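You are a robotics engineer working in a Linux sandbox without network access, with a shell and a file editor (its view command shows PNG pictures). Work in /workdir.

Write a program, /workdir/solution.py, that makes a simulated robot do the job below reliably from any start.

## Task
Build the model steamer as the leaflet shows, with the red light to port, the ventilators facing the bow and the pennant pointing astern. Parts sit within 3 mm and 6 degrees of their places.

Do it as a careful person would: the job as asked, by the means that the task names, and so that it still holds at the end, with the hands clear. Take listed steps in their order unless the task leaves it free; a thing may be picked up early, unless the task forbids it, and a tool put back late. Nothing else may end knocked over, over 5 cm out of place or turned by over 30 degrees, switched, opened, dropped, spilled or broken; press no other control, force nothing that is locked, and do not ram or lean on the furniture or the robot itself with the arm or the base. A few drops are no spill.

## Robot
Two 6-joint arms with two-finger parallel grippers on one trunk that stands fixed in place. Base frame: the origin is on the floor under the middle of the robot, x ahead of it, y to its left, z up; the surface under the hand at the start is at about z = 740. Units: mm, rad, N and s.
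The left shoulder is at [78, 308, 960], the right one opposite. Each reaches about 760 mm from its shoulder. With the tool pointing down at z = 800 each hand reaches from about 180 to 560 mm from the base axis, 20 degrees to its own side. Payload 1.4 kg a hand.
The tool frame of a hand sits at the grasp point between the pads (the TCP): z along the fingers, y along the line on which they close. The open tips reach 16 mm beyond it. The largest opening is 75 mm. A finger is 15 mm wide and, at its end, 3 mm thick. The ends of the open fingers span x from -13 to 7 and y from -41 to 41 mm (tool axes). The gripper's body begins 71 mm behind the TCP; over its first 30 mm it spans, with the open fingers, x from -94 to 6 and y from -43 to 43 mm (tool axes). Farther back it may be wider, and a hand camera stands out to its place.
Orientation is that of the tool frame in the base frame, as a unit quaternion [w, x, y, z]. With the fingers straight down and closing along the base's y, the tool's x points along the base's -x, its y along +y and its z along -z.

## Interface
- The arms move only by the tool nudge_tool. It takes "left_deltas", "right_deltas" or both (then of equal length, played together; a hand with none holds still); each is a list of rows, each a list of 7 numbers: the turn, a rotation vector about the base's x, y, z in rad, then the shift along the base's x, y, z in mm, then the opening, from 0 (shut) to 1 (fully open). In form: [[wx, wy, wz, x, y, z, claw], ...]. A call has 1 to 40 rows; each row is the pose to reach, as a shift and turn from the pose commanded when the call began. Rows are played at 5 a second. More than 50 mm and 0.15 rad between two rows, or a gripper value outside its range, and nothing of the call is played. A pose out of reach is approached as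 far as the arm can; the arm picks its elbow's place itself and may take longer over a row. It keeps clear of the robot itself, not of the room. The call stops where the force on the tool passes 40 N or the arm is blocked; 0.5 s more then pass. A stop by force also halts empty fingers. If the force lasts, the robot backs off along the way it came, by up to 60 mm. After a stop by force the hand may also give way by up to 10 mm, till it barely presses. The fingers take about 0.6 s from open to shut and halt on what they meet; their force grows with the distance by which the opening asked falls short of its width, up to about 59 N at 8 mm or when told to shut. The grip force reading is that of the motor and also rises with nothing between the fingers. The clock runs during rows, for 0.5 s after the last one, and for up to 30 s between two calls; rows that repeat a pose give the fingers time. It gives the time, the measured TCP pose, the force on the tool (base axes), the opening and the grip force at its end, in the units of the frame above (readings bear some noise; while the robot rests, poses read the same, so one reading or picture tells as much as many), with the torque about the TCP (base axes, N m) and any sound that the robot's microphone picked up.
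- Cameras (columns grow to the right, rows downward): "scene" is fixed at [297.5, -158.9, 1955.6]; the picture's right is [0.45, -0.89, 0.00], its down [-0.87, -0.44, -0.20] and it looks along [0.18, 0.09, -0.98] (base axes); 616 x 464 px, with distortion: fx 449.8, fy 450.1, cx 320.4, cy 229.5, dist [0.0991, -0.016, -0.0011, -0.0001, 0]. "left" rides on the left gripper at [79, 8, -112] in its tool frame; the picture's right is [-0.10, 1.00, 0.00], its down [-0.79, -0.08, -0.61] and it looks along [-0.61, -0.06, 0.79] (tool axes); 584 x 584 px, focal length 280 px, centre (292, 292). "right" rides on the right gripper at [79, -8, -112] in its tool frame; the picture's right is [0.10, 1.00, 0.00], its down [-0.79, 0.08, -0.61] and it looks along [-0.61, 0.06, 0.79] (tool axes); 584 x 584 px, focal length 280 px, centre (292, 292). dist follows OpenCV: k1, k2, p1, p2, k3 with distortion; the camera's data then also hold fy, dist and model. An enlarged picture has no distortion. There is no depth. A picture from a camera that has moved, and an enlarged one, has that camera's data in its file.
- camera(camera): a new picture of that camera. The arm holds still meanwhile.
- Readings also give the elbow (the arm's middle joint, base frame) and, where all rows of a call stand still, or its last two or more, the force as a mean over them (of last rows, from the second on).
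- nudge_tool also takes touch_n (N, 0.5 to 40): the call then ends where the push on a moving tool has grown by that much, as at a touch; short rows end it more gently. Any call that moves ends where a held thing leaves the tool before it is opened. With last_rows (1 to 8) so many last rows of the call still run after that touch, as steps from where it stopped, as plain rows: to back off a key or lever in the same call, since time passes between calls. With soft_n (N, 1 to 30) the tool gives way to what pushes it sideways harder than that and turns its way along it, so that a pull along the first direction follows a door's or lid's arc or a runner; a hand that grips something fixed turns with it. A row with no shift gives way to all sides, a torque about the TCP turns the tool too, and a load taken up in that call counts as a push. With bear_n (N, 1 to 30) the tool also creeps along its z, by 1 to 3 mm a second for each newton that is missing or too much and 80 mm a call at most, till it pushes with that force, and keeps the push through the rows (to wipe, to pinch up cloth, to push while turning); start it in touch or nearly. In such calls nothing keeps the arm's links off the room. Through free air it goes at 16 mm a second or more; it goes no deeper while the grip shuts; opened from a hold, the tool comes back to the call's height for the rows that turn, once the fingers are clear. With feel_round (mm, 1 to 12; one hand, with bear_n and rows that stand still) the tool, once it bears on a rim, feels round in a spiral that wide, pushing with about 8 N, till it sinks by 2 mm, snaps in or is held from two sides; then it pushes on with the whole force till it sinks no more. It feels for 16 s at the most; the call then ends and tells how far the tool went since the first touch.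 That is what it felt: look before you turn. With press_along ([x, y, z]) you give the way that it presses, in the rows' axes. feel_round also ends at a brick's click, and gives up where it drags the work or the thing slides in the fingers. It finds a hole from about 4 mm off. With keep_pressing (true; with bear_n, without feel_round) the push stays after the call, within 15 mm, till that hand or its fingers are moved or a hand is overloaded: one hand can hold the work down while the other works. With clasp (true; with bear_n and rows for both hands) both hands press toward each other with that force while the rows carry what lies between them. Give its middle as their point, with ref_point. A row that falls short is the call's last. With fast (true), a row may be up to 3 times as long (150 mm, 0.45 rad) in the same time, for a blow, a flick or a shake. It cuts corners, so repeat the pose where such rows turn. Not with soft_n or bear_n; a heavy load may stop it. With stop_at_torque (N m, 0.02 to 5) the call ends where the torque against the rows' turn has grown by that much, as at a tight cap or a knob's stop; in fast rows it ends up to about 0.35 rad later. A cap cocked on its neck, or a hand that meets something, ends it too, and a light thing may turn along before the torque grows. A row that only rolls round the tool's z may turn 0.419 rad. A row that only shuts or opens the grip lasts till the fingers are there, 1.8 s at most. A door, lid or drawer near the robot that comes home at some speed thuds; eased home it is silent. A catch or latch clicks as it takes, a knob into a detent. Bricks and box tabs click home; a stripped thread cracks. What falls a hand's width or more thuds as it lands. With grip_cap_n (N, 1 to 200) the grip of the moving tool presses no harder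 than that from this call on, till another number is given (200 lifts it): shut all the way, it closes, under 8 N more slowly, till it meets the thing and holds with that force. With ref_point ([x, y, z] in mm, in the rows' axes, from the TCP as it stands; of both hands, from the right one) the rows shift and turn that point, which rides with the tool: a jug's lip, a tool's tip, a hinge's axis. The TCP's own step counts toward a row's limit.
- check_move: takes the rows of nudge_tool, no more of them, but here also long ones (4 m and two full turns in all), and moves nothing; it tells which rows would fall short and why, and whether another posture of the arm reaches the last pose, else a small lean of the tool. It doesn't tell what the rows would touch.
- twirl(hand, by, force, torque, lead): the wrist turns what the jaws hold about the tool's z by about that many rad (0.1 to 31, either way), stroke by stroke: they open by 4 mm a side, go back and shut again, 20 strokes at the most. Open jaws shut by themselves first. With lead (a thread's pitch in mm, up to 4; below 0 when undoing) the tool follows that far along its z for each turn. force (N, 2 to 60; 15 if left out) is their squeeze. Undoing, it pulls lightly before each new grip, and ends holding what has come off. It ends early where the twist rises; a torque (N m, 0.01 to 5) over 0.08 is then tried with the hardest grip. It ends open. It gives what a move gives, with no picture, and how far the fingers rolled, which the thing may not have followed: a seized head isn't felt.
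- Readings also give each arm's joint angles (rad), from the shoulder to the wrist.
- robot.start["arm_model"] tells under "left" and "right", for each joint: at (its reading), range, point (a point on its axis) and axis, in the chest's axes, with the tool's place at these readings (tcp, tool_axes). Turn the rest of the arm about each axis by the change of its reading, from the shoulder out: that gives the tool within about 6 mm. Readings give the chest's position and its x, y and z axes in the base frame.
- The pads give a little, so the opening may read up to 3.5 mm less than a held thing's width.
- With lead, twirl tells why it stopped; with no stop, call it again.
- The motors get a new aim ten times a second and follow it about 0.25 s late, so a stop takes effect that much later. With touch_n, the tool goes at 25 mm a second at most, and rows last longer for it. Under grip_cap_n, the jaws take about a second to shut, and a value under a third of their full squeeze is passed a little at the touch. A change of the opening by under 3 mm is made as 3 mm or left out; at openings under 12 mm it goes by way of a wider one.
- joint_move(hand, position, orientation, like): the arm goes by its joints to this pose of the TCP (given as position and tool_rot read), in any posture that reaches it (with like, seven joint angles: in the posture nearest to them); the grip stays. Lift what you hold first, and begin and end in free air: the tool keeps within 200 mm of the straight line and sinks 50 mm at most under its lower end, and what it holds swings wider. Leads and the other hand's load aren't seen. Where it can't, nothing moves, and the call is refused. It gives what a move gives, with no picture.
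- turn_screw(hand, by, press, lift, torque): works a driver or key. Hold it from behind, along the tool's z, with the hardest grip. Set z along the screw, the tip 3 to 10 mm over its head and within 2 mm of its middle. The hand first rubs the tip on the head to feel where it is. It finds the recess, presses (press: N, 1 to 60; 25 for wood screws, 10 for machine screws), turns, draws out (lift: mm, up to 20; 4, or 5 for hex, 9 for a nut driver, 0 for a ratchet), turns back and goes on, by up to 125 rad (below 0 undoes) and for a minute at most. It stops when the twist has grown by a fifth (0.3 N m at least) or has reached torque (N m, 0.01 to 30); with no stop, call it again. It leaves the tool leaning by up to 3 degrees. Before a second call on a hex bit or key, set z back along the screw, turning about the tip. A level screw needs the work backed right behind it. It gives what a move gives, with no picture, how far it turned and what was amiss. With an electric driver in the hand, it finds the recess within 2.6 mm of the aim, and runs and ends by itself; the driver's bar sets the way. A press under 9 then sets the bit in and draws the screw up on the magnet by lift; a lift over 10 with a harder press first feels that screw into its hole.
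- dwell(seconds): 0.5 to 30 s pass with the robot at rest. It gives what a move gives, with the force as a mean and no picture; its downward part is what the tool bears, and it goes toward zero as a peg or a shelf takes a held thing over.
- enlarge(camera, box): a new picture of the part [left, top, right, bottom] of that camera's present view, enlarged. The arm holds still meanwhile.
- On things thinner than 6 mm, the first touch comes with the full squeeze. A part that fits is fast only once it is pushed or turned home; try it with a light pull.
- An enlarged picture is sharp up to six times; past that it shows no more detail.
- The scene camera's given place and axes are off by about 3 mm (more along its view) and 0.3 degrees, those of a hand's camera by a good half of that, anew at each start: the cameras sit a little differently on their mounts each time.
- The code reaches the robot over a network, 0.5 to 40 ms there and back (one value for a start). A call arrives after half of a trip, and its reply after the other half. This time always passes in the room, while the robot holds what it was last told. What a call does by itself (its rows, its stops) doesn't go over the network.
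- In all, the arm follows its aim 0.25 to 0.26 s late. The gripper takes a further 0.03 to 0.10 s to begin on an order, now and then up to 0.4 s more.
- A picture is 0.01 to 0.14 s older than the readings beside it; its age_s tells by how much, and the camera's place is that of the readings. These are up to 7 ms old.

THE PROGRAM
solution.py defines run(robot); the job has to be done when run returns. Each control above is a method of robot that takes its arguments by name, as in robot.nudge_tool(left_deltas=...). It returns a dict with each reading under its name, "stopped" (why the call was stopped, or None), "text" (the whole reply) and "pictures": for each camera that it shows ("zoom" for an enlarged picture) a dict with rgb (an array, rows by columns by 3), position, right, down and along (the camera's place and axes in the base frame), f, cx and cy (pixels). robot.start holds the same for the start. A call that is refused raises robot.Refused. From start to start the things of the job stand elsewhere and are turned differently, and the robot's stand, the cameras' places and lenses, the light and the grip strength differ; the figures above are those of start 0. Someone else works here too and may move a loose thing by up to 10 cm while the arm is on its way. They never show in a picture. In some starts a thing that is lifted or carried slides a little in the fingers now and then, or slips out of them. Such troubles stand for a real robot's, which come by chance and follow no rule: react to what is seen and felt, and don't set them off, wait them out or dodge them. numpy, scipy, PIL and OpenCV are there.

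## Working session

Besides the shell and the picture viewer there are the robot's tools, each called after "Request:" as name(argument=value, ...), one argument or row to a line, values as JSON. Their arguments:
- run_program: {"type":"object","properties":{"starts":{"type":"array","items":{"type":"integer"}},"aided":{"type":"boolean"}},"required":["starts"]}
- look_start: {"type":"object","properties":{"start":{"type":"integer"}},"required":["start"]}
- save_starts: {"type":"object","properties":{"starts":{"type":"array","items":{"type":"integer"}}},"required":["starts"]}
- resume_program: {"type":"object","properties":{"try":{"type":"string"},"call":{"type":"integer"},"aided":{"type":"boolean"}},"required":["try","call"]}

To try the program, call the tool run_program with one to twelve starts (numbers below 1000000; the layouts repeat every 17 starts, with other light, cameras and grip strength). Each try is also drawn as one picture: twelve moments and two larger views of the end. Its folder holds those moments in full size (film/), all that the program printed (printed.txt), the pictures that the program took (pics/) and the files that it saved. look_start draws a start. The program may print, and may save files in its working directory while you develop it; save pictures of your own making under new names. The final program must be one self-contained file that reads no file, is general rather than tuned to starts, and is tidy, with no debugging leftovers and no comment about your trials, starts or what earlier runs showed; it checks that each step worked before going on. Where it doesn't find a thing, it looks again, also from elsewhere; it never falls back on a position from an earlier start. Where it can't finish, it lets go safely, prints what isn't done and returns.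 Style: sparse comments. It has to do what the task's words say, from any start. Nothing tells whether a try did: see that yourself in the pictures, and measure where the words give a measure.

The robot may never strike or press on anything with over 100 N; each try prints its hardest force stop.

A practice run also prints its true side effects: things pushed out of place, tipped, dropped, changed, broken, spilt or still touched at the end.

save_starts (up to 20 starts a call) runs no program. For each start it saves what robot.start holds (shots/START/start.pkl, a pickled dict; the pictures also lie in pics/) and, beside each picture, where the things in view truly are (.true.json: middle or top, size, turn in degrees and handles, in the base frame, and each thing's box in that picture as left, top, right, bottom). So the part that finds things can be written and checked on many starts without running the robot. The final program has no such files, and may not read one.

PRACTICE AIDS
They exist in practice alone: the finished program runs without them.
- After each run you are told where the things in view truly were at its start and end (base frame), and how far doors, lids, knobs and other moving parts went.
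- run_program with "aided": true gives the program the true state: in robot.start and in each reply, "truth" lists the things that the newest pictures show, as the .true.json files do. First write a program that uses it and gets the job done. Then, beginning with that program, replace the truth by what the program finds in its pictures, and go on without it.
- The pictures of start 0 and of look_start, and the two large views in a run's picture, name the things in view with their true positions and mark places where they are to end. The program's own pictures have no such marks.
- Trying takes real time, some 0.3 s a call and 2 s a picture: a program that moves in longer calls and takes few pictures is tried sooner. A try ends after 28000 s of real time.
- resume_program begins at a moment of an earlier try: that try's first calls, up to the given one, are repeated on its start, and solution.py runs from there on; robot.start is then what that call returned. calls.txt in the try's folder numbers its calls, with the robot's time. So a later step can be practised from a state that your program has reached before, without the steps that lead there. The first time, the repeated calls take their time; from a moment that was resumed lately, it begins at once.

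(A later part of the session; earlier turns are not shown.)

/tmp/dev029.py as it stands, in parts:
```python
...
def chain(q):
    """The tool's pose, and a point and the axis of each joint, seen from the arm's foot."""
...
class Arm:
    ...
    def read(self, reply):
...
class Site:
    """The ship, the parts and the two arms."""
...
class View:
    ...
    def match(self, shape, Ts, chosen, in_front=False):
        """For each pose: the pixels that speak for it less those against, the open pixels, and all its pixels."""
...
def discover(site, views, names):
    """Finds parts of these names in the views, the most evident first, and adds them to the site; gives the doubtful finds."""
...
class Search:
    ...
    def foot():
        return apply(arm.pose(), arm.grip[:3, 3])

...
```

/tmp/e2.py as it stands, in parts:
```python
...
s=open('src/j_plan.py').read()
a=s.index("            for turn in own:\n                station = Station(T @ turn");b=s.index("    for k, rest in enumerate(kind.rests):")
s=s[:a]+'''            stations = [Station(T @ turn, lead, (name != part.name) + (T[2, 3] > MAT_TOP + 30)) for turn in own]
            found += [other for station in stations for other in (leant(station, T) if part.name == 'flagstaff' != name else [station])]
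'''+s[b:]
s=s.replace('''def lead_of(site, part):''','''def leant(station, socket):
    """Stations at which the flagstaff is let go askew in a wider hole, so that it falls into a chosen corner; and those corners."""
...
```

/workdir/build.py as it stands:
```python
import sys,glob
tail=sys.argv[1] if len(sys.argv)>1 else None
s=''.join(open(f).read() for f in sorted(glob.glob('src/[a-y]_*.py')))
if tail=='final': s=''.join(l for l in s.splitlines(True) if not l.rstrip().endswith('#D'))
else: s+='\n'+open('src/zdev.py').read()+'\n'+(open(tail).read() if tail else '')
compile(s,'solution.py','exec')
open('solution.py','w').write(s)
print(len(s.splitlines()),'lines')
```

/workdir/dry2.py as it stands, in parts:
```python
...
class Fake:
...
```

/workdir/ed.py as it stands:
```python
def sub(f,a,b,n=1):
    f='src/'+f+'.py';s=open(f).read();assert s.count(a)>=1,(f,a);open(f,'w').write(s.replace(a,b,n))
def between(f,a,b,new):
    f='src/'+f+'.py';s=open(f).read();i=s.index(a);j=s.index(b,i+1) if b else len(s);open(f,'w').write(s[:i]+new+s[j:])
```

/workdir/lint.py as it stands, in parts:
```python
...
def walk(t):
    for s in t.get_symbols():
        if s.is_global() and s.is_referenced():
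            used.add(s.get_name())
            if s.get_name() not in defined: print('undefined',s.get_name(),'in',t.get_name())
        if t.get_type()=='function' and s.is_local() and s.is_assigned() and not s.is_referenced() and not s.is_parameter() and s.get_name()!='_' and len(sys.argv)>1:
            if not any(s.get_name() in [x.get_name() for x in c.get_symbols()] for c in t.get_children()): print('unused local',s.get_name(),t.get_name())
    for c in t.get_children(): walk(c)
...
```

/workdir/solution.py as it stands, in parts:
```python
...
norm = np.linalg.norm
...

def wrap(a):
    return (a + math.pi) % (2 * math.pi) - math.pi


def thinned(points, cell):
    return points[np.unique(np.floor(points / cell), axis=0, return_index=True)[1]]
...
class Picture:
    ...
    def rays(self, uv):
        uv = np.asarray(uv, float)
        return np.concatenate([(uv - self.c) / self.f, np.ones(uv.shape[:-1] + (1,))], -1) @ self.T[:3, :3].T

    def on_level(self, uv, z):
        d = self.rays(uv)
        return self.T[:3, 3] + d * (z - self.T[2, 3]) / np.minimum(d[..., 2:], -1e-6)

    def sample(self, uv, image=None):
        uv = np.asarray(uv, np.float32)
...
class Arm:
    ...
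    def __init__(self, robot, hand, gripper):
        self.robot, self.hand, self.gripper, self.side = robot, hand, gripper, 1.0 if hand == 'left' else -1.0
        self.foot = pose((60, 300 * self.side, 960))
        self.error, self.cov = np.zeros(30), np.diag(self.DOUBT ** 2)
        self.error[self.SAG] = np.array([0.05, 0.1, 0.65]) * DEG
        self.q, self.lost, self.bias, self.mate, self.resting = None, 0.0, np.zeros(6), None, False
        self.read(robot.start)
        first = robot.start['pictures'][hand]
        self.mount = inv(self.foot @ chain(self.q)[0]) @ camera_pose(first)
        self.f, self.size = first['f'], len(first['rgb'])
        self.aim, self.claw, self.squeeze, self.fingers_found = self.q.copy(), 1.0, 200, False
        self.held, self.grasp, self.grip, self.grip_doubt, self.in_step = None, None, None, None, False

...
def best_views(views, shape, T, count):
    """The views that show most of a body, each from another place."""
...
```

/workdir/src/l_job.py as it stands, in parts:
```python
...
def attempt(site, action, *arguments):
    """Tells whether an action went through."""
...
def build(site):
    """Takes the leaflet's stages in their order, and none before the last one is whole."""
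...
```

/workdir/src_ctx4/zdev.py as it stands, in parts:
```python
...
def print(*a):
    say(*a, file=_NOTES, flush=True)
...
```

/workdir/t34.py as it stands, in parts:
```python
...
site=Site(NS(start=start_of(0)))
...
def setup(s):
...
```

```bash
cd /workdir && export OMP_NUM_THREADS=1 && cat > endv.py <<'E'
"last wide hand pictures of runs, enlarged: endv.py RUN..."
import sys,glob,json,cv2,numpy as np
rows=[]
for run in sys.argv[1:]:
    fs=sorted(glob.glob(f'runs/{run}/pics/*.png'),key=lambda f:int(f.split('/')[-1].split('_')[0]))
    wide=[f for f in fs if f.endswith(('left.png','right.png'))][-4:]
    ims=[]
    for f in wide:
        im=cv2.imread(f)[::-1,::-1];im=cv2.resize((255*(im/255.)**.8).astype('u1'),(500,500),interpolation=cv2.INTER_AREA)
        cv2.putText(im,run[-3:]+' '+f.split('/')[-1][:-4],(5,22),0,.7,(0,255,255),2);ims.append(im)
    rows.append(np.hstack(ims))
cv2.imwrite('v/m.png',np.vstack(rows))
E
python3 endv.py 030_start137 030_start138; cat runs/030_start137/pics/820_zoom.json
```

```text
{"position": [340.5, 517.7, 1024.5], "right": [0.7166, 0.6956, 0.05], "down": [-0.2103, 0.1472, 0.9665], "along": [0.665, -0.7031, 0.2518], "f": 1687.1, "cx": 1156.0, "cy": 1005.4, "age_s": 0.032}
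```

View /workdir/v/m.png

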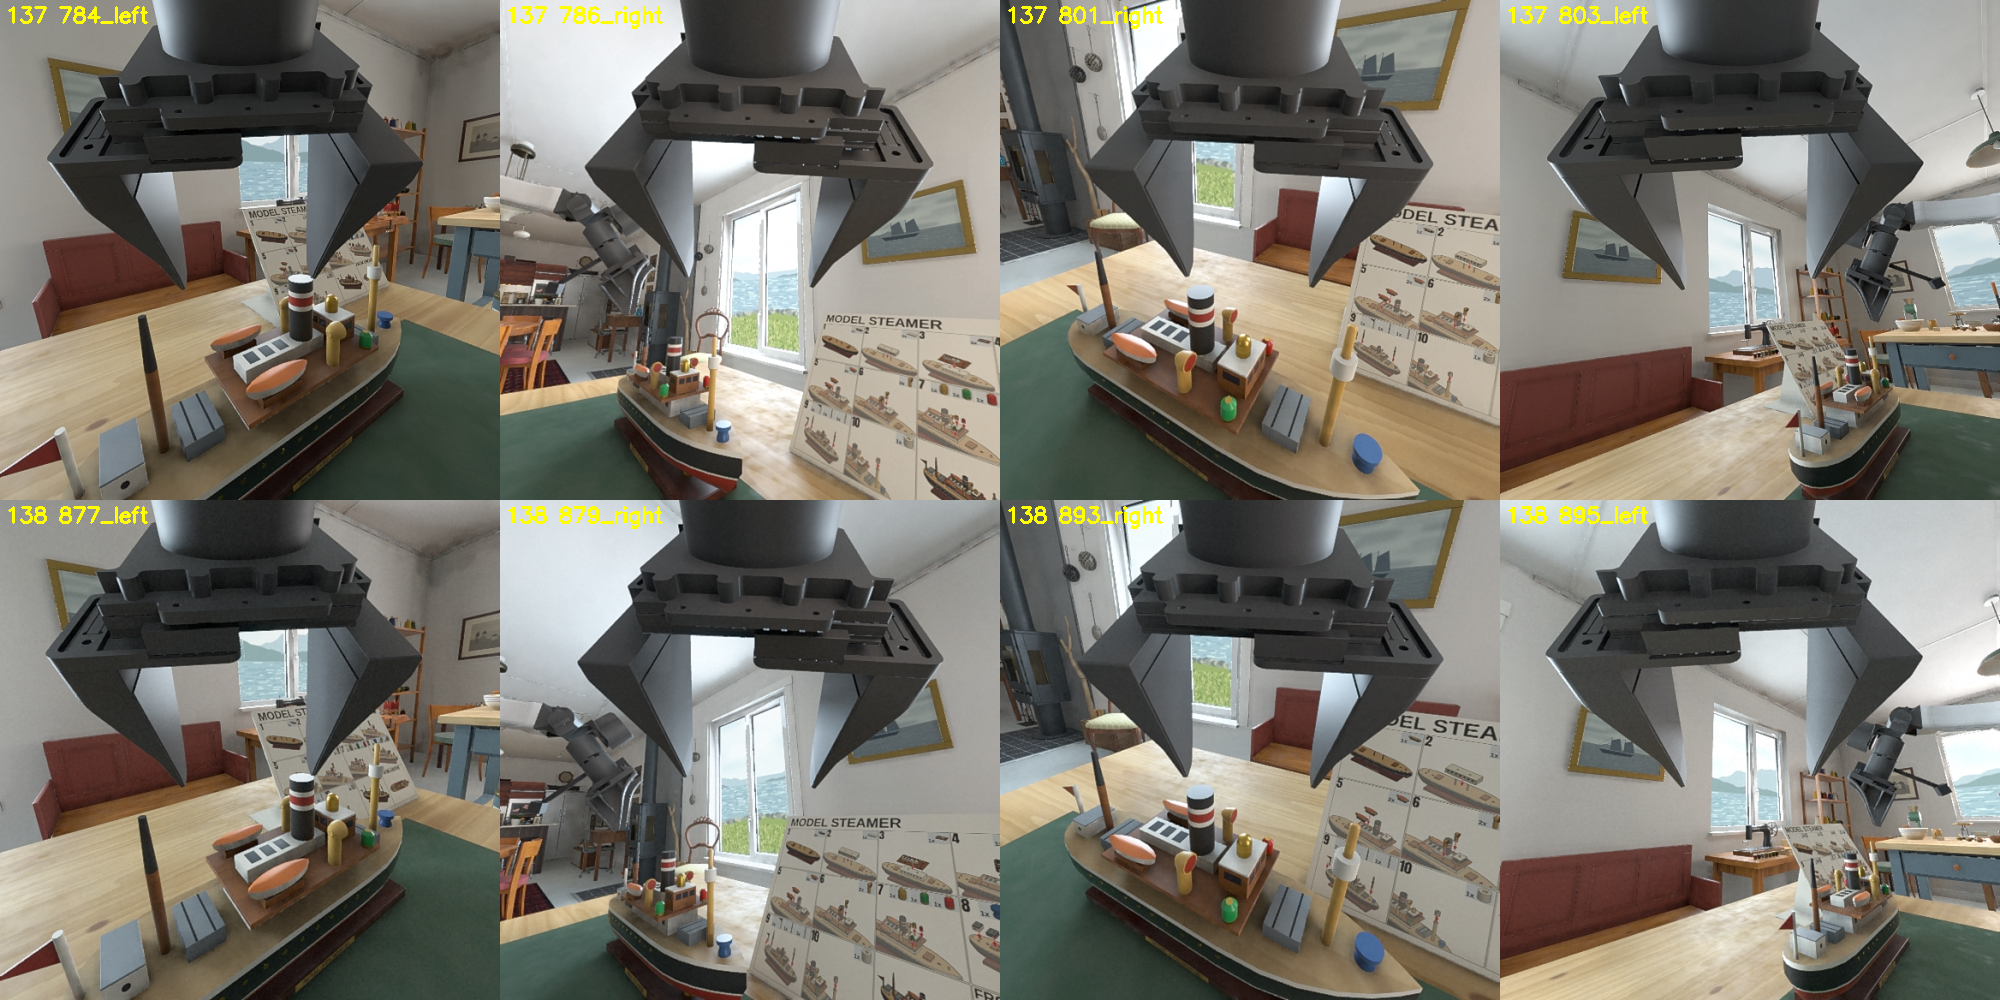

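```bash
cd /workdir && export OMP_NUM_THREADS=1 OPENBLAS_NUM_THREADS=1 && cat dry2.py | head -70; python3 - <<'E'
import numpy as np
try:
    print(np.array([])[...,0])
except Exception as e: print(type(e),e)
E
```

```text
"kinematic dry run of the job with the vision stubbed out"
import sys
exec(open('t34.py').read().split("if __name__")[0].replace("from dev import *",open('dev.py').read()).replace("def describe(m)","def describe(site,m)"))
import traceback
RNG=np.random.default_rng(0)
class Fake:
    class Refused(Exception): pass
    def __init__(s):
        s.start=start_of(0);s.a={h:Arm(s,h,None) for h in('left','right')};s.t=0;s.n=0;s.w=10
    def rd(s):
        r=dict(s.start);r['t']=s.t;s.n+=1;r['stopped']=None
        for h,a in s.a.items():
            j=a.q;sd=-a.side;T=a.foot@chain(j)[0]
            r[h+'_joint angles']=[sd*j[0],j[1],0,j[2],j[3],sd*j[4]+np.pi/2,sd*j[5]]
            r[h+'_position']=list(T[:3,3]);q=Rotation.from_matrix(T[:3,:3]).as_quat();r[h+'_tool_rot']=[q[3],*q[:3]];r[h+'_grip_width']=a.width
        return r
    def nudge_tool(s,**kw):
        for h,A in s.a.items():
            if h+'_deltas' in kw:
                a=np.array([[0]*7]+kw[h+'_deltas']);assert len(a)<=41 and np.isfinite(a).all()
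                assert np.linalg.norm(np.diff(a[:,3:6],axis=0),axis=1).max()<=50
                assert np.linalg.norm(np.diff(a[:,:3],axis=0),axis=1).max()<=.15
                T=chain(A.aim)[0];T[:3,3]+=a[-1,3:6];T[:3,:3]=Rotation.from_rotvec(a[-1,:3]).as_matrix()@T[:3,:3];A.aim=unchain(T);A.q=A.aim+RNG.normal(0,.1*DEG,6);A.width=a[-1,6]*75 or s.w
                s.t+=.3+.2*len(a)
        return s.rd()
    def joint_move(s,hand,position,orientation,like):
        w,x,y,z=orientation;A=s.a[hand];A.q=A.aim=unchain(inv(A.foot)@pose(position,Rotation.from_quat([x,y,z,w]).as_matrix()));return s.rd()
    def dwell(s,**kw): return s.rd()
    def camera(s,camera): return dict(stopped=None,pictures={camera:s.start['pictures'][camera]})
    def enlarge(s,camera,box): return dict(stopped=None,pictures={'zoom':s.start['pictures'][camera]})
robot=Fake();site=Site(robot);setup(int(sys.argv[1]))
def orient(*a): return True
def refit(*a): pass
def find_held(*a): return True
def look(site,arm,p,r): arm.oriented=False;return [None]
def aim_at(site,arm,station,goal,close=True): return goal
def seated(site,arm,part,step): part.step=step;return True
_pick=pick
def pick(site,move,step): robot.w=move.width;return _pick(site,move,step)
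for step in range(int(sys.argv[2])): do_step(site,step)
print(robot.n,robot.t)
<class 'IndexError'> index 0 is out of bounds for axis 0 with size 0
```

```bash
cd /workdir && export OMP_NUM_THREADS=1 OPENBLAS_NUM_THREADS=1 && cp -r src src_ctx15 && python3 - <<'E'
from ed import sub
sub('i_search',"""    areas = np.array([view.match(shape, T[None], slice(0, 200))[1:] for view in views])[..., 0]
    seen, whole = areas.T
""","""    seen, whole = np.array([view.match(shape, T[None], slice(0, 200))[1:] for view in views]).reshape(-1, 2).T
""")
sub('l_job',"except (Trouble, site.robot.Refused, ValueError):","except (Trouble, site.robot.Refused, ValueError, IndexError):")
sub('l_job',"not isinstance(trouble, ValueError)","not isinstance(trouble, (ValueError, IndexError))")
sub('l_job',"            build(site)\n","            attempt(site, build)\n")
E
tail -c 200 src/d_see.py | cat -A | tail -4; head -3 src/e_arm.py | cat -A | head -3; sed -n 1,40p t34.py | cut -c1-200; cat dev.py | cut -c1-200 | head -50; tail -25 src/l_job.py; cat src/zdev.py | cut -c1-160 | tail -32
```

```text
, uv in zip(ranked, pixels(ranked)):$
        if len(best) < keep and all(norm(uv - other, axis=1).max() > apart for _, other in best):$
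            best.append((x, uv))$
    return [x for x, _ in best]$
$
# ---------------------------------------------------------------- the arms$
$
from dev import *
site=Site(NS(start=start_of(0)))
TR=pickle.load(open('truth.pkl','rb'))
def setup(s):
    V=pickle.load(open(f'views/{s}.pkl','rb'));site.ship=V['true'];site.surveyed=True
    site.parts=[p for p in (true_part(site,t) for t in TR[s]) if p]
    for p in site.parts:
        if p.tilt>60:
            R=rz(yaw_of(p.T))@[r for r in p.kind.rests if abs(r[2,2])<.5][0][:3,:3]
            p.T=laid(p.kind,R[None],p.centre[:2],site.room(but=p) if 0 else Room([(site.slipway,site.ship)]))[0]
    have=[p.name for p in site.parts]
    for n,h in RACK_HOLES.items():
        if n not in have: site.parts.append(Part(n,site.kinds[n],site.ship@pose(h)))
        for p in site.parts:
            if p.name==n: p.T=site.ship@pose(h)
    if 'lamp' not in have: site.parts.append(Part('lamp',site.kinds['lamp'],site.ship@pose((-390,80,-10))))
def describe(m):
    G=m.grasp;a=m.arm
    T0=m.start.T@G;T1=m.goal.T@G
    return f"{a.hand[0]} w{m.width:.0f} t{180-tilt_of(T0)/DEG:.0f}>{180-tilt_of(T1)/DEG:.0f} ln{math.asin(T1[2,1])/DEG:.0f} e{a.solve(T0)[2]/DEG:.0f}/{a.solve(T1)[2]/DEG:.0f} fr{m.start.free:.0f}/{m.g
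def route(name,step):
    out=[];worst=0;site.stopovers[name]=0
    for n in range(5):
        ms=[m for m in (plan(site,p,step) for p in site.parts if p.name==name and p.step is None) if m]
        if not ms: out.append('NO PLAN');worst=99;break
        m=min(ms,key=lambda m:m.cost);out.append(describe(m));m.part.T=m.goal.station.after.T;worst=max(worst,m.cost);site.stopovers[name]+=1
        if m.goal.station.step is not None: m.part.step=step;break
    if not ms:
        p=[p for p in site.parts if p.name==name and p.step is None]
        if p: p[0].T=site.seat(step);p[0].step=step
    return worst,out
if __name__=='__main__':
  for s in map(int,sys.argv[2:]):
    setup(s);print('START',s);t0=time.time();n=0
    for step,row in enumerate(LEAFLET):
        t=time.time();worst,out=route(row[0],step);n+=len(out)
        if worst>float(sys.argv[1]): print(f' {row[0]:12s} {time.time()-t:3.0f}s',' | '.join(out),flush=True)
    print('  moves',n,'%.0fs'%(time.time()-t0))
import sys,json,pickle,glob,os,time
import numpy as np
from types import SimpleNamespace as NS
np.set_printoptions(suppress=True,precision=2,linewidth=190)
for f in sorted(glob.glob('src/[a-y]_*.py')): exec(compile(open(f).read(),f,'exec'))
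from mont import mont
note=print
def mark(*a,**k): pass
def watch(s): pass
def truth(*a,**k): pass
def survey_truth(s): pass
def loaddata(f):
    d=json.load(open(f.replace('.png','.json')));d['rgb']=cv2.imread(f)[...,::-1];return d
def loadpic(f):
    p=Picture(loaddata(f));p.file=f;return p
def draw(pic,bodies,blockers=(),flip=True,scale=1,label=None):
    im=(255*(np.clip(pic.rgb[...,::-1],0,255)/255.)**.75).astype('u1').copy()
    if scale!=1: im=cv2.resize(im,None,fx=scale,fy=scale,interpolation=cv2.INTER_CUBIC)
    bs=[(b[0],b[1],0.0) for b in bodies]
    for k,(s,T,_) in enumerate(bs):
        _,P,uv,n,d=outline(pic,s,T,[*bs[:k],*bs[k+1:],*blockers],spacing=4/scale,most=2500)
        for u in uv: cv2.circle(im,tuple(np.round(((u+.5)*scale-.5)*16).astype(int)),12,(255,0,255),-1,cv2.LINE_AA,4)
    if flip: im=im[::-1,::-1].copy()
    if label: cv2.putText(im,label,(5,22),0,.7,(0,255,255),2)
    return im
def loadlog(d):
    log=pickle.load(open(d+'/log.pkl','rb'))
    fs=sorted([p for p in glob.glob(d+'/pics/*.png') if not os.path.basename(p).startswith('000_')],key=lambda p:int(os.path.basename(p).split('_')[0]))
    es=[e for e in log if e['pics']]
    if len(fs)!=len(es): print('picture count differs',len(fs),len(es))
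    for e,f in zip(es,fs): e['file']=f
    return log
def survey_dir(s): return f'runs/{"010" if s<9 else "011"}_start{s}'
def start_of(s): return pickle.load(open(f'shots/{s}/start.pkl','rb'))
NAMES={'long saloon':'saloon','brass binnacle':'binnacle','red side light':'red light','green side light':'green light','cowl ventilator':'ventilator','lookout barrel':'lamp'}
def true_part(site,t):
    name=NAMES.get(t['name'],t['name'])
    if name not in site.kinds: return None
    k=site.kinds[name];R=rz(t['yaw']*DEG)
    p=Part(name,k,pose(np.array(t['centre'])-R@k.shape.centre,R));p.tilt=t['tilt'];p.centre=np.array(t['centre']);return p
def load_views(site,s):
    V=pickle.load(open(f'views/{s}.pkl','rb'));site.ship=V['ship'];fix=V['ship']@inv(V['true'])
    truth=[p for p in (true_part(site,t) for t in pickle.load(open('truth.pkl','rb'))[s]) if p]
    for p in truth: p.T=fix@p.T;p.centre=apply(fix,p.centre)
    for v in V['views']:
        v['pics']=[loadpic(f) for f in v['files']]
        for p in v['pics']: p.T=v['T']
        v['hands']=[]
        if v['hand']:
            for p in v['pics']: p.hand=site.hand.bodies(inv(p.T)@v['tool'],v['width'],1.2)

def clear_hands(site):
    for arm in site.arms:
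        for _ in range(6):
            move = arm.held and plan_aside(site, arm.held)
            if move:
                attempt(site, place, move)
        attempt(site, Site.park, arm)


def undone(site):
    return [row[0] for step, row in enumerate(LEAFLET) if not done(site, step)]


def run(robot):
    site = Site(robot)
    if any(attempt(site, survey) for _ in range(3)):
        for _ in range(3):
            attempt(site, build)
            for arm in [] if any(arm.held for arm in site.arms) else site.arms:
                attempt(site, inspect, arm)
            if not undone(site):
                break
        clear_hands(site)
    print('Not in place: ' + ', '.join(undone(site)) if undone(site) else 'The steamer is built.')
        return call
def mark(tag, **kw):
    LOG.append(dict(call='mark', tag=tag, pics=[], at=SITE[0].robot.n, **kw))
NAMES={'long saloon':'saloon','brass binnacle':'binnacle','red side light':'red light','green side light':'green light','cowl ventilator':'ventilator','lookout 
def true_ship(site):
    fm=[t for t in site.robot.all if t['name']=='foremast']
    return pose((fm[0]['centre'][0]+240,fm[0]['centre'][1]+230,750),rz(-math.pi/2)) if fm else None
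def truth(site, part, tag, arm=None, pool=None):
    ts=[t for t in (pool or site.robot.truth or []) if NAMES.get(t['name'],t['name'])==part.name]
    S=true_ship(site)
    if not ts or S is None: return
    T=inv(site.ship)@(arm.pose()@arm.grip if arm else part.T);mid=apply(T,part.shape.centre)
    t=min(ts,key=lambda t:norm(apply(inv(S),t['centre'])-mid));c=apply(inv(S),t['centre'])
    dy=0 if part.kind.round or t['tilt']>20 else wrap((t['yaw']*DEG+math.pi/2+math.pi*(part.name=='flagstaff')-yaw_of(T))*len(part.kind.same))/len(part.kind.sam
    mark('truth',name=part.name,what=tag,d=c-mid,dy=dy,tilt=t['tilt'])
    if norm(c-mid)>(4 if tag=='survey' else 2.5) or abs(dy)>(8 if tag=='survey' else 3) or abs(t['tilt']-tilt_of(T)/DEG)>(8 if tag=='survey' else 3):
        note(f'   truth-belief {tag} {part.name}',(c-mid).round(1),f"dyaw {dy:.0f} tilt {t['tilt']}/{tilt_of(T)/DEG:.0f} at",c.round())
def survey_truth(site):
    if site.robot.n<70:
        for p in site.parts: truth(site,p,'survey',pool=site.robot.all)
def describe(site,m):
    G=m.grasp;a=m.arm;T0=m.start.T@G;T1=m.goal.T@G
    return f"{m.part.name} {a.hand[0]} w{m.width:.0f} t{180-tilt_of(T0)/DEG:.0f}>{180-tilt_of(T1)/DEG:.0f} ln{math.asin(T1[2,1])/DEG:.0f} e{a.solve(T0)[2]/DEG:.
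_run = run
def run(robot):
    robot = Logged(robot); t0 = time.process_time()
    try:
        (globals().get('main') or _run)(robot)
    except BaseException:
        print(traceback.format_exc()[-700:]); note(traceback.format_exc())
    print('calls', robot.n, 'pics', robot.npic, 't', robot.t, 'cpu', round(time.process_time() - t0), 'MB', __import__('resource').getrusage(0).ru_maxrss // 102
    pickle.dump(LOG, open('log.pkl', 'wb'))
```

```bash
cd /workdir && export OMP_NUM_THREADS=1 OPENBLAS_NUM_THREADS=1 && printf '\n' >> src/d_see.py && cat > fault.py <<'E'
"fault test: real code, kinematic robot whose pictures never change or are blank; must end without a crash"
import sys
src=open('dry2.py').read().split("robot=Fake()")[0]
exec(src)
mode=sys.argv[1]
class Blind(Fake):
    def pic(s,camera):
        d=dict(s.start['pictures'][camera])
        if camera!='scene':
            A=s.a[camera];T=A.foot@chain(A.q)[0]@A.mount
            d.update(position=T[:3,3],right=T[:3,0],down=T[:3,1],along=T[:3,2])
        if mode=='blank' or (mode=='hands' and camera!='scene'): d['rgb']=np.full_like(d['rgb'],90)
        return d
    def camera(s,camera): s.n+=1;return dict(stopped=None,pictures={camera:s.pic(camera)})
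    def enlarge(s,camera,box):
        s.n+=1;d=s.pic(camera);l,t,r,b=box;H,W=d['rgb'].shape[:2];k=W/(r-l)
        d['rgb']=cv2.resize(d['rgb'][t:b,l:r],(W,H));d.update(f=d['f']*k,cx=(d['cx']-l)*k,cy=(d['cy']-t)*k);d.pop('dist',0);d.pop('fy',0)
        return dict(stopped=None,pictures={'zoom':d})
robot=Blind()
if mode=='blank': robot.start=dict(robot.start,pictures={c:robot.pic(c) for c in robot.start['pictures']})
if mode=='empty':
    site=Site(robot);setup(0);site.parts=[p for p in site.parts if p.name not in('lamp','flagstaff')];site.surveys=2;site.handled={'lamp','flagstaff'}
    print(discover(site,[],['lamp','flagstaff']));sys.exit()
def describe(site,m): return m.part.name
t0=time.time();run(robot);print(robot.n,time.time()-t0)
E
timeout 100 python3 fault.py empty; timeout 200 python3 fault.py blank | tail; (timeout 560 python3 fault.py hands > /tmp/f_hands.txt 2>&1; tail -25 /tmp/f_hands.txt | cut -c1-200; grep -c Traceback /tmp/f_hands.txt)
```

```text
[]
ship [-450.2 -950.   750. ] 90.0 0.0
TROUBLE 5 the hull is not in sight
ship [-450.2 -950.   750. ] 90.0 0.0
TROUBLE 6 the hull is not in sight
ship [-450.2 -950.   750. ] 90.0 0.0
TROUBLE 7 the hull is not in sight
Not in place: saloon, boat deck, wheelhouse, funnel, lifeboat, lifeboat, ventilator, ventilator, red light, green light, binnacle, capstan, hatch cover, hatch cover, stern cabin, foremast, mainmast, flagstaff, lamp
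7 3.112291097640991
0
```

```bash
cd /workdir && export OMP_NUM_THREADS=1 OPENBLAS_NUM_THREADS=1 && (timeout 1500 python3 -u fault.py hands > /tmp/f_hands.txt 2>&1 &) ; (timeout 1500 python3 -u fault.py still > /tmp/f_still.txt 2>&1 &) ; sleep 560; for f in hands still; do echo == $f; grep -v "lost?\|orient" /tmp/f_$f.txt | tail -25 | cut -c1-160; done
```

```text
== hands
fingers left 0.0 [0. 0. 0.]
fingers left 0.0 [0. 0. 0.]
fingers right 0.0 [0. 0. 0.]
fingers right 0.0 [0. 0. 0.]
fingers right 0.0 [0. 0. 0.]
fingers right 0.0 [0. 0. 0.]
fingers right 0.0 [0. 0. 0.]
fingers right 0.0 [0. 0. 0.]
survey: missing ['saloon', 'boat deck', 'wheelhouse', 'funnel', 'lifeboat', 'lifeboat', 'ventilator', 'ventilator', 'red light', 'green light', 'binnacle', 'cap
fingers left 0.0 [0. 0. 0.]
fingers left 0.0 [0. 0. 0.]
fingers left 0.0 [0. 0. 0.]
fingers left 0.0 [0. 0. 0.]
fingers right 0.0 [0. 0. 0.]
fingers right 0.0 [0. 0. 0.]
fingers right 0.0 [0. 0. 0.]
fingers right 0.0 [0. 0. 0.]
survey: missing ['saloon', 'boat deck', 'wheelhouse', 'funnel', 'lifeboat', 'lifeboat', 'ventilator', 'ventilator', 'red light', 'green light', 'binnacle', 'cap
fingers left 0.0 [0. 0. 0.]
fingers left 0.0 [0. 0. 0.]
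fingers left 0.0 [0. 0. 0.]
fingers left 0.0 [0. 0. 0.]
fingers left 0.0 [0. 0. 0.]
fingers left 0.0 [0. 0. 0.]
fingers right 0.0 [0. 0. 0.]
== still
ship [579.44 -81.56 750.  ] -90.0 0.71
fingers left 0.69 [-1.32 -1.21  2.02]
fingers right 0.71 [ 1.03  0.4  -2.09]
survey: missing ['saloon', 'boat deck', 'wheelhouse', 'funnel', 'lifeboat', 'lifeboat', 'ventilator', 'ventilator', 'red light', 'green light', 'binnacle', 'cap
  kept saloon False [ 549.88 -370.62  779.37]
  kept flagstaff False [ 540.59 -319.07  753.15]
  kept mainmast False [ 314.17 -243.47  822.17]
  kept ventilator False [ 293.5  -516.03  762.24]
  kept ventilator False [ 292.25 -536.23  747.17]
survey: missing ['boat deck', 'wheelhouse', 'funnel', 'lifeboat', 'lifeboat', 'red light', 'green light', 'binnacle', 'capstan', 'hatch cover', 'hatch cover', '
STEP 0 n 100 pick saloon
  refit False 0.08 439
TROUBLE 103 the saloon is not where it was
look_around: missing ['boat deck', 'wheelhouse', 'funnel', 'lifeboat', 'lifeboat', 'red light', 'green light', 'binnacle', 'capstan', 'hatch cover', 'hatch cove
STEP 0 n 122 pick saloon
  refit False 0.08 383
TROUBLE 125 the saloon is not where it was
look_around: missing ['boat deck', 'wheelhouse', 'funnel', 'lifeboat', 'lifeboat', 'red light', 'green light', 'binnacle', 'capstan', 'hatch cover', 'hatch cove
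STEP 0 n 139 pick saloon
  refit False 0.07 224
TROUBLE 143 the saloon is not where it was
look_around: missing ['boat deck', 'wheelhouse', 'funnel', 'lifeboat', 'lifeboat', 'red light', 'green light', 'binnacle', 'capstan', 'hatch cover', 'hatch cove
STEP 0 n 154 pick saloon
  refit False 0.06 288
TROUBLE 157 the saloon is not where it was
```

```bash
cd /workdir; pgrep -af fault.py; for f in hands still; do echo == $f $(grep -c Traceback /tmp/f_$f.txt); grep -v "lost?\|orient\|^fingers" /tmp/f_$f.txt | tail -4 | cut -c1-120; done
```

```text
26543 timeout 1500 python3 -u fault.py hands
26545 timeout 1500 python3 -u fault.py still
== hands 0
ship [579.44 -81.56 750.  ] -90.0 0.71
survey: missing ['saloon', 'boat deck', 'wheelhouse', 'funnel', 'lifeboat', 'lifeboat', 'ventilator', 'ventilator', 'red
survey: missing ['saloon', 'boat deck', 'wheelhouse', 'funnel', 'lifeboat', 'lifeboat', 'ventilator', 'ventilator', 'red
survey: missing ['saloon', 'boat deck', 'wheelhouse', 'funnel', 'lifeboat', 'lifeboat', 'ventilator', 'ventilator', 'red
== still 0
STEP 0 n 221 pick saloon
  refit False 0.1 352
TROUBLE 224 the saloon is not where it was
look_around: missing ['saloon', 'boat deck', 'wheelhouse', 'funnel', 'lifeboat', 'lifeboat', 'red light', 'green light',
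```

```bash
cd /workdir && kill 26543 26545; sleep 1; python3 build.py final && python3 lint.py 1 | cut -c1-400; grep -n "note(\|mark(\|#D\|open(\|truth\|print(" solution.py; grep -n "#" solution.py | grep -v "# ------"; cp solution.py final_v1.py; md5sum solution.py
```

```text
2609 lines
unused local a lathe
unused local first __init__
unused local k __init__
unused local line limb
unused local c limb
unused local s limb
unused local give press
unused local z __init__
unused local thick __init__
unused local some genexpr
unused local step genexpr
unused local side genexpr
unused local cells clearance
unused local liking pinches
unused local family sockets
unused local taken sockets
unused local held lying
unused local radial viewpoint
unused local sight viewpoint
unused local feature __init__
unused local yaws guesses
unused local turn guesses
unused local steepest guesses
unused local level_moves guesses
unused local k guesses
unused local spins standing
unused local lead standing
unused local flip refined
unused local eyes places
unused local spot places
unused local k places
unused local tried discover
unused local ground discover
unused local lead stopovers
unused local name stopovers
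unused local side tipped
unused local across in_hand
unused local toll in_hand
unused local T carrier_fit
unused local blockers refit
unused local pitch held_fits
unused local roll held_fits
unused local slid held_fits
unused local astray held_fits
unused local turn held_fits
unused local fitted fit_from_aside
unused local blockers fit_to_seat
unused local prior fit_to_seat
unused local middle measure
unused ['wrap', 'run']
unused methods ['on_level']
unused attrs {'squeeze'}
long lines [336, 386, 624, 784, 891, 914, 1105, 1117, 1209, 1296, 1305, 1475, 1517, 1598, 1604, 1614, 1617, 1638, 1649, 1654, 1659, 1660, 1682, 1697, 1751, 1763, 1812, 1844, 1848, 2035, 2069, 2071, 2073, 2101, 2103, 2119, 2145, 2326, 2406]
2609:    print('Not in place: ' + ', '.join(undone(site)) if undone(site) else 'The steamer is built.')
123:# Usual log(red / green), log(blue / green) and log brightness of each colour, and how much they vary.
211:# Ship axes: x to the bow, y to port, z up from the mat. A part's origin is the middle of its foot.
404:# The leaflet's order: the part, what carries it, its place there, its turn, and how far it slides home.
934:        if self.resting:  # it creeps meanwhile
58a0f6a1c208920ecd0a2b9bcb84ba2d  solution.py
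```

```bash
cd /workdir && python3 - <<'E'
from ed import sub
sub('a_math',"""def wrap(a):
    return (a + math.pi) % (2 * math.pi) - math.pi


""","")
open('src/zdev.py','a').write("def wrap(a): return (a + math.pi) % (2 * math.pi) - math.pi\n")
sub('d_see',"""    def on_level(self, uv, z):
        d = self.rays(uv)
        return self.T[:3, 3] + d * (z - self.T[2, 3]) / np.minimum(d[..., 2:], -1e-6)

""","")
sub('e_arm',"self.aim, self.claw, self.squeeze, self.fingers_found = self.q.copy(), 1.0, 200, False","self.aim, self.claw, self.fingers_found = self.q.copy(), 1.0, False")
E
python3 build.py final && cp solution.py /tmp/before_wrap.py && awk 'length>130 && !/#D$/ {print FILENAME":"FNR":"$0}' src/[a-y]_*.py
```

```text
2601 lines
src/c_kit.py:128:    def __init__(self, solids, order, step, pinch_at, pinch_turns=(0,), leans=(0,), pegs_apart=0.0, widest=68.0, either_end=False):
src/c_kit.py:178:        'boat deck': Kind(boat_deck(), 1, 1.2, [(14, 0, 28), (14, 0, 31), (-50, 0, 14), (-15, 0, 14), (22, 0, 14)], around, leans(15, 15), 60, 28),
src/d_see.py:194:        return pic.project((P - pivot) @ Rotation.from_rotvec(some[:, :3]).as_matrix().transpose(0, 2, 1) + pivot + some[:, None, 3:])[0]
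src/e_arm.py:150:        return apply(self.base(), np.concatenate([np.stack([c * line[..., 0] - s * y, s * line[..., 0] + c * y, line[..., 1] - 42], -1)
src/e_arm.py:257:        via = list(itertools.takewhile(lambda q: leeway(q) > min(-4, leeway(self.q) - 1) and q[2] > min(LOWEST[2], self.q[2] - DEG), via))
src/e_arm.py:280:        """Brings the frame at offset from the tool to the pose T, by as few joints as will do, until the weighted error is below one."""
src/f_hand.py:149:    return middle, width, (6 * skew + (3 + overhang / 8) / (1 + patch) + 4 * max(0, 1 - margin / (7 if width < 8 else 4.5)) + beyond
src/f_hand.py:161:    """For each turn of the hand (with its cost and the skew that it may have): the soundest pinch, and sound ones that keep the hand far off."""
src/g_site.py:63:        found = [(self.seat(k), row[4], row[0]) for k, row in enumerate(LEAFLET) if row[0] in family and self.carrier(k) and k not in taken]
src/g_site.py:151:        """Joint angles that show the target from about that far, with the tool about so tilted and turned; wanted points are in sight."""
src/g_site.py:160:        good = good[(room.clearance(Ts[good], self.carried(arm, OPEN)) > 19) & (room.above(arm.limb(qs[good])) > 10)] if len(good) else good
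src/i_search.py:39:        self.bare = np.max([wood, shade, mat, np.where(np.isin(self.shows, (self.ON_TABLE, self.ON_DECK)), glare - 12, 0)], 0).clip(6)
src/i_search.py:81:        seen = area * pic.inside(uv, 0) * (shows != self.HIDDEN) * np.where((shows == self.ON_PART) & (odds < 0.1), 1.0 if in_front else 0.25, 1)
src/i_search.py:162:            Rs, places = (turns @ Rs[best, None]).reshape(-1, 3, 3), (places[best, None] + moves[:, :2] * size * step).reshape(-1, 2)
src/i_search.py:168:    """The motion by which the thin flagstaff falls against the rim of a mast's hole; toward the rack's corners it leans farther."""
src/i_search.py:178:        shown = best_views(views, kind.shape, socket, 2) if near is None else views if norm((socket[:3, 3] - near)[:2]) < 35 else []
src/i_search.py:181:            leans = [leaning_in(socket, yaw_of(socket) + a * DEG, share) for share in shares for a in np.arange(0, 360, 5 / share)]
src/i_search.py:202:            fit = align([view.pic], [(shape, self.T)], middle, spread(0.3, 0.7), blockers, 0, most=150, finest=max(0.5, 2.5 / view.scale))
src/i_search.py:213:        self.sure = self.colour > least and self.support > 0.42 and self.shown > 0.5 and (self.colour + self.support) * self.shown ** 0.5 > 0.75
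src/i_search.py:218:    finds, flip = [Find(site, views, name, T) for T in starts], twist(np.r_[math.pi, 0, 0, 0, 0, 0], site.kinds[name].shape.centre)
src/i_search.py:223:    """Where the kind's colours gather, first the plainest places and those on which most views agree: the place and the line of sight."""
src/i_search.py:224:    seeds = [(strength * view.scale ** 0.15, k, view.pic.rays(uv)) for k, view in enumerate(views) for strength, uv in view.seeds(kind)]
src/i_search.py:246:    return refined(site, views, name, [T for T in starts if name in site.handled or apply(T, kind.rim)[:, 2].min() < MAT_TOP + 40])
src/i_search.py:262:                part.witness = [view.pic for view in best_views([view for view in views if view.scale > 1.2], part.shape, part.T, 2)]
src/j_plan.py:45:    wishes = ((12, least, 6), (80, camera, 60), (30, from_trunk, 25), (66, np.nan_to_num(raised[:, 2]) / DEG, 10 if station.lead > 5 else 24))
src/j_plan.py:57:        free[:, widths == width] = 3 * ((some[..., 2, :3] @ site.hand.corners(width + 2).T).min(-1) + some[..., 2, 3] + station.drop - floor)
src/j_plan.py:106:            found += [other for station in stations for other in (leant(station, T) if part.name == 'flagstaff' != name else [station])]
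src/j_plan.py:138:    """Stations at which the flagstaff is let go askew in a wider hole, so that it falls into a chosen corner; and those corners."""
src/j_plan.py:142:            askew = Station(twist(np.r_[rz(corner)[:, 1] * 6 * DEG, 0, 0, 0], socket[:3, 3]) @ station.T, station.lead, station.toll)
src/k_act.py:47:    """The flagstaff's pose that runs through a point so far above its foot, and shows its top to the eye where the pose T does."""
src/k_act.py:81:    options = [(T, pivot, own, bonus + extra) for near, extra in [(part.T, 0.04)] + [(found, 0.0)] * bool(best.sure) + [(T, 0.0) for T in upright if part.kind.spins]
src/k_act.py:83:    fits = [sight(arm, pics + part.witness, [(part.shape, T)], pivot, own, blockers, 2.5, **ONE_PART) for T, pivot, own, _ in options]
src/k_act.py:85:    fit, (T, pivot, own, _) = max(zip(fits, options), key=lambda both: both[0].support * (both[0].count / most) ** 0.3 + both[1][3])
src/k_act.py:115:        fit.cost, fit.doubt = odds + x @ np.linalg.solve(doubt, x) / 2, axes.T @ np.linalg.solve(np.eye(6) + doubt @ fit.info, doubt) @ axes
src/k_act.py:118:    starts = [*[k * down for k in (-3, 0, 3, 7)], *[k * turn * pitch for k in (-2, -1, 1, 2)], *[k * spin for k in (-24, -10, 10, 24) if spin.any()]]
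src/k_act.py:134:    ways = np.array([np.r_[0, 0, 0, unit(pivot - arm.camera()[:3, 3])], np.r_[hand[:3, 1], 0, 0, 0] * DEG, spin_of(part, T, pivot)])
src/k_act.py:160:        fit, side = max(zip(some, sides), key=lambda both: both[0].score + weight * both[1].score * min(1, both[1].count / max(sides[0].count, 1)))
src/k_act.py:357:    pics = [pic for eye in (arm, arm.mate.onlooker()) for pic in look_by(site, eye, site.carrier(step), middle, max(38, 1.1 * part.shape.radius))]
src/l_job.py:27:    fit = align(pics, [(shape, T) for shape, T in site.fixtures()], site.ship[:3, 3], spread(1, 8), [(site.belly, site.ship, 0.0)], 6)
```

```bash
cd /workdir && cat > wrapl.py <<'E'
"wraps long lines inside brackets, and long docstrings; checks that the tree stays the same"
import glob,io,tokenize,textwrap,ast,re
W=130
def wrap(line):
    if len(line)<=W or line.endswith('#D'): return [line]
    ind=len(line)-len(line.lstrip());s=line.strip()
    if s.startswith('"""'):
        ls=textwrap.wrap(s[:-3],W-ind-10)
        return [' '*ind+l for l in ls]+[' '*ind+'"""']
    toks=[]
    try:
        for t in tokenize.generate_tokens(io.StringIO(s).readline): toks.append(t)
    except tokenize.TokenError: pass
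    st=[];opts=[]
    for a,t in zip([None]+toks,toks):
        if st and a and (a.string==',' or t.string in('for','if','else','and','or','+')) and t.string not in')]':
            c=t.start[1];first=(' '*ind+s[:c]).rstrip();second=' '*(ind+st[-1])+s[c:]
            if len(first)<=W and len(second)<=W:
                opts.append((len(st)*60+(0 if t.string=='for' else 12 if a.string==',' else 15)+abs(len(first)-105)/4,first,second))
        if t.type==tokenize.OP and t.string in'([{': st.append(t.end[1])
        elif t.type==tokenize.OP and t.string in')]}' and st: st.pop()
    if not opts: print('CANNOT',line);return [line]
    return list(min(opts)[1:])
from ed import sub
sub('i_search',"shown = best_views(views, kind.shape, socket, 2) if near is None else views if norm((socket[:3, 3] - near)[:2]) < 35 else []",
 "shown = (best_views(views, kind.shape, socket, 2) if near is None else views if norm((socket[:3, 3] - near)[:2]) < 35 else [])")
sub('i_search',"self.sure = self.colour > least and self.support > 0.42 and self.shown > 0.5 and (self.colour + self.support) * self.shown ** 0.5 > 0.75",
 "self.sure = (self.colour > least and self.support > 0.42 and self.shown > 0.5 and (self.colour + self.support) * self.shown ** 0.5 > 0.75)")
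for f in sorted(glob.glob('src/[a-y]_*.py')):
    out=[]
    for l in open(f).read().split('\n'):
        w=wrap(l);out+=w
        if len(w)>1 and not w[0].strip().startswith('"""'): print('\n'.join(w))
    open(f,'w').write('\n'.join(out))
E
python3 wrapl.py; python3 build.py final; python3 - <<'E'
import ast,re
def tree(f):
    t=ast.parse(open(f).read())
    for n in ast.walk(t):
        if isinstance(n,ast.Expr) and isinstance(n.value,ast.Constant): n.value.value=' '.join(n.value.value.split())
    return ast.dump(t)
print('same tree:',tree('/tmp/before_wrap.py')==tree('/workdir/solution.py'))
E
```

```text
    def __init__(self, solids, order, step, pinch_at, pinch_turns=(0,), leans=(0,), pegs_apart=0.0,
                 widest=68.0, either_end=False):
        'boat deck': Kind(boat_deck(), 1, 1.2, [(14, 0, 28), (14, 0, 31), (-50, 0, 14), (-15, 0, 14), (22, 0, 14)],
                          around, leans(15, 15), 60, 28),
        return pic.project((P - pivot) @ Rotation.from_rotvec(some[:, :3]).as_matrix().transpose(0, 2, 1)
                           + pivot + some[:, None, 3:])[0]
        return apply(self.base(),
                     np.concatenate([np.stack([c * line[..., 0] - s * y, s * line[..., 0] + c * y, line[..., 1] - 42], -1)
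        via = list(itertools.takewhile(lambda q: leeway(q) > min(-4, leeway(self.q) - 1)
                                       and q[2] > min(LOWEST[2], self.q[2] - DEG), via))
    return middle, width, (6 * skew + (3 + overhang / 8) / (1 + patch) + 4 * max(0, 1 - margin / (7 if width < 8 else 4.5))
                           + beyond
        found = [(self.seat(k), row[4], row[0])
                 for k, row in enumerate(LEAFLET) if row[0] in family and self.carrier(k) and k not in taken]
        good = good[(room.clearance(Ts[good],
                                    self.carried(arm, OPEN)) > 19) & (room.above(arm.limb(qs[good])) > 10)] if len(good) else good
        self.bare = np.max([wood, shade, mat, np.where(np.isin(self.shows, (self.ON_TABLE, self.ON_DECK)), glare - 12, 0)],
                           0).clip(6)
        seen = area * pic.inside(uv, 0) * (shows != self.HIDDEN) * np.where((shows == self.ON_PART) & (odds < 0.1),
                                                                            1.0 if in_front else 0.25, 1)
            Rs, places = (turns @ Rs[best, None]).reshape(-1, 3, 3), (places[best, None] + moves[:, :2] * size * step).reshape(-1,
                                                                                                                               2)
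        shown = (best_views(views, kind.shape, socket, 2) if near is None else views if norm((socket[:3, 3] - near)[:2]) < 35
                 else [])
            leans = [leaning_in(socket, yaw_of(socket) + a * DEG, share) for share in shares
                     for a in np.arange(0, 360, 5 / share)]
            fit = align([view.pic], [(shape, self.T)], middle, spread(0.3, 0.7), blockers, 0, most=150,
                        finest=max(0.5, 2.5 / view.scale))
        self.sure = (self.colour > least and self.support > 0.42 and self.shown > 0.5
                     and (self.colour + self.support) * self.shown ** 0.5 > 0.75)
    finds, flip = [Find(site, views, name, T) for T in starts], twist(np.r_[math.pi, 0, 0, 0, 0, 0],
                                                                      site.kinds[name].shape.centre)
    seeds = [(strength * view.scale ** 0.15, k, view.pic.rays(uv)) for k, view in enumerate(views)
             for strength, uv in view.seeds(kind)]
    return refined(site, views, name,
                   [T for T in starts if name in site.handled or apply(T, kind.rim)[:, 2].min() < MAT_TOP + 40])
                part.witness = [view.pic
                                for view in best_views([view for view in views if view.scale > 1.2], part.shape, part.T, 2)]
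    wishes = ((12, least, 6), (80, camera, 60), (30, from_trunk, 25),
              (66, np.nan_to_num(raised[:, 2]) / DEG, 10 if station.lead > 5 else 24))
        free[:, widths == width] = 3 * ((some[..., 2, :3] @ site.hand.corners(width + 2).T).min(-1)
                                        + some[..., 2, 3] + station.drop - floor)
            found += [other for station in stations
                      for other in (leant(station, T) if part.name == 'flagstaff' != name else [station])]
            askew = Station(twist(np.r_[rz(corner)[:, 1] * 6 * DEG, 0, 0, 0], socket[:3, 3]) @ station.T,
                            station.lead, station.toll)
    options = [(T, pivot, own, bonus + extra) for near, extra in [(part.T, 0.04)] + [(found, 0.0)] * bool(best.sure)
               + [(T, 0.0) for T in upright if part.kind.spins]
    fits = [sight(arm, pics + part.witness, [(part.shape, T)], pivot, own, blockers, 2.5, **ONE_PART)
            for T, pivot, own, _ in options]
    fit, (T, pivot, own, _) = max(zip(fits, options), key=lambda both: both[0].support * (both[0].count / most) ** 0.3
                                  + both[1][3])
        fit.cost, fit.doubt = odds + x @ np.linalg.solve(doubt, x) / 2, axes.T @ np.linalg.solve(np.eye(6)
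                                                                                                 + doubt @ fit.info, doubt) @ axes
    starts = [*[k * down for k in (-3, 0, 3, 7)], *[k * turn * pitch for k in (-2, -1, 1, 2)],
              *[k * spin for k in (-24, -10, 10, 24) if spin.any()]]
    ways = np.array([np.r_[0, 0, 0, unit(pivot - arm.camera()[:3, 3])], np.r_[hand[:3, 1], 0, 0, 0] * DEG,
                     spin_of(part, T, pivot)])
        fit, side = max(zip(some, sides), key=lambda both: both[0].score
                        + weight * both[1].score * min(1, both[1].count / max(sides[0].count, 1)))
    pics = [pic for eye in (arm, arm.mate.onlooker())
            for pic in look_by(site, eye, site.carrier(step), middle, max(38, 1.1 * part.shape.radius))]
    fit = align(pics, [(shape, T) for shape, T in site.fixtures()], site.ship[:3, 3], spread(1, 8),
                [(site.belly, site.ship, 0.0)], 6)
2647 lines
same tree: True
```

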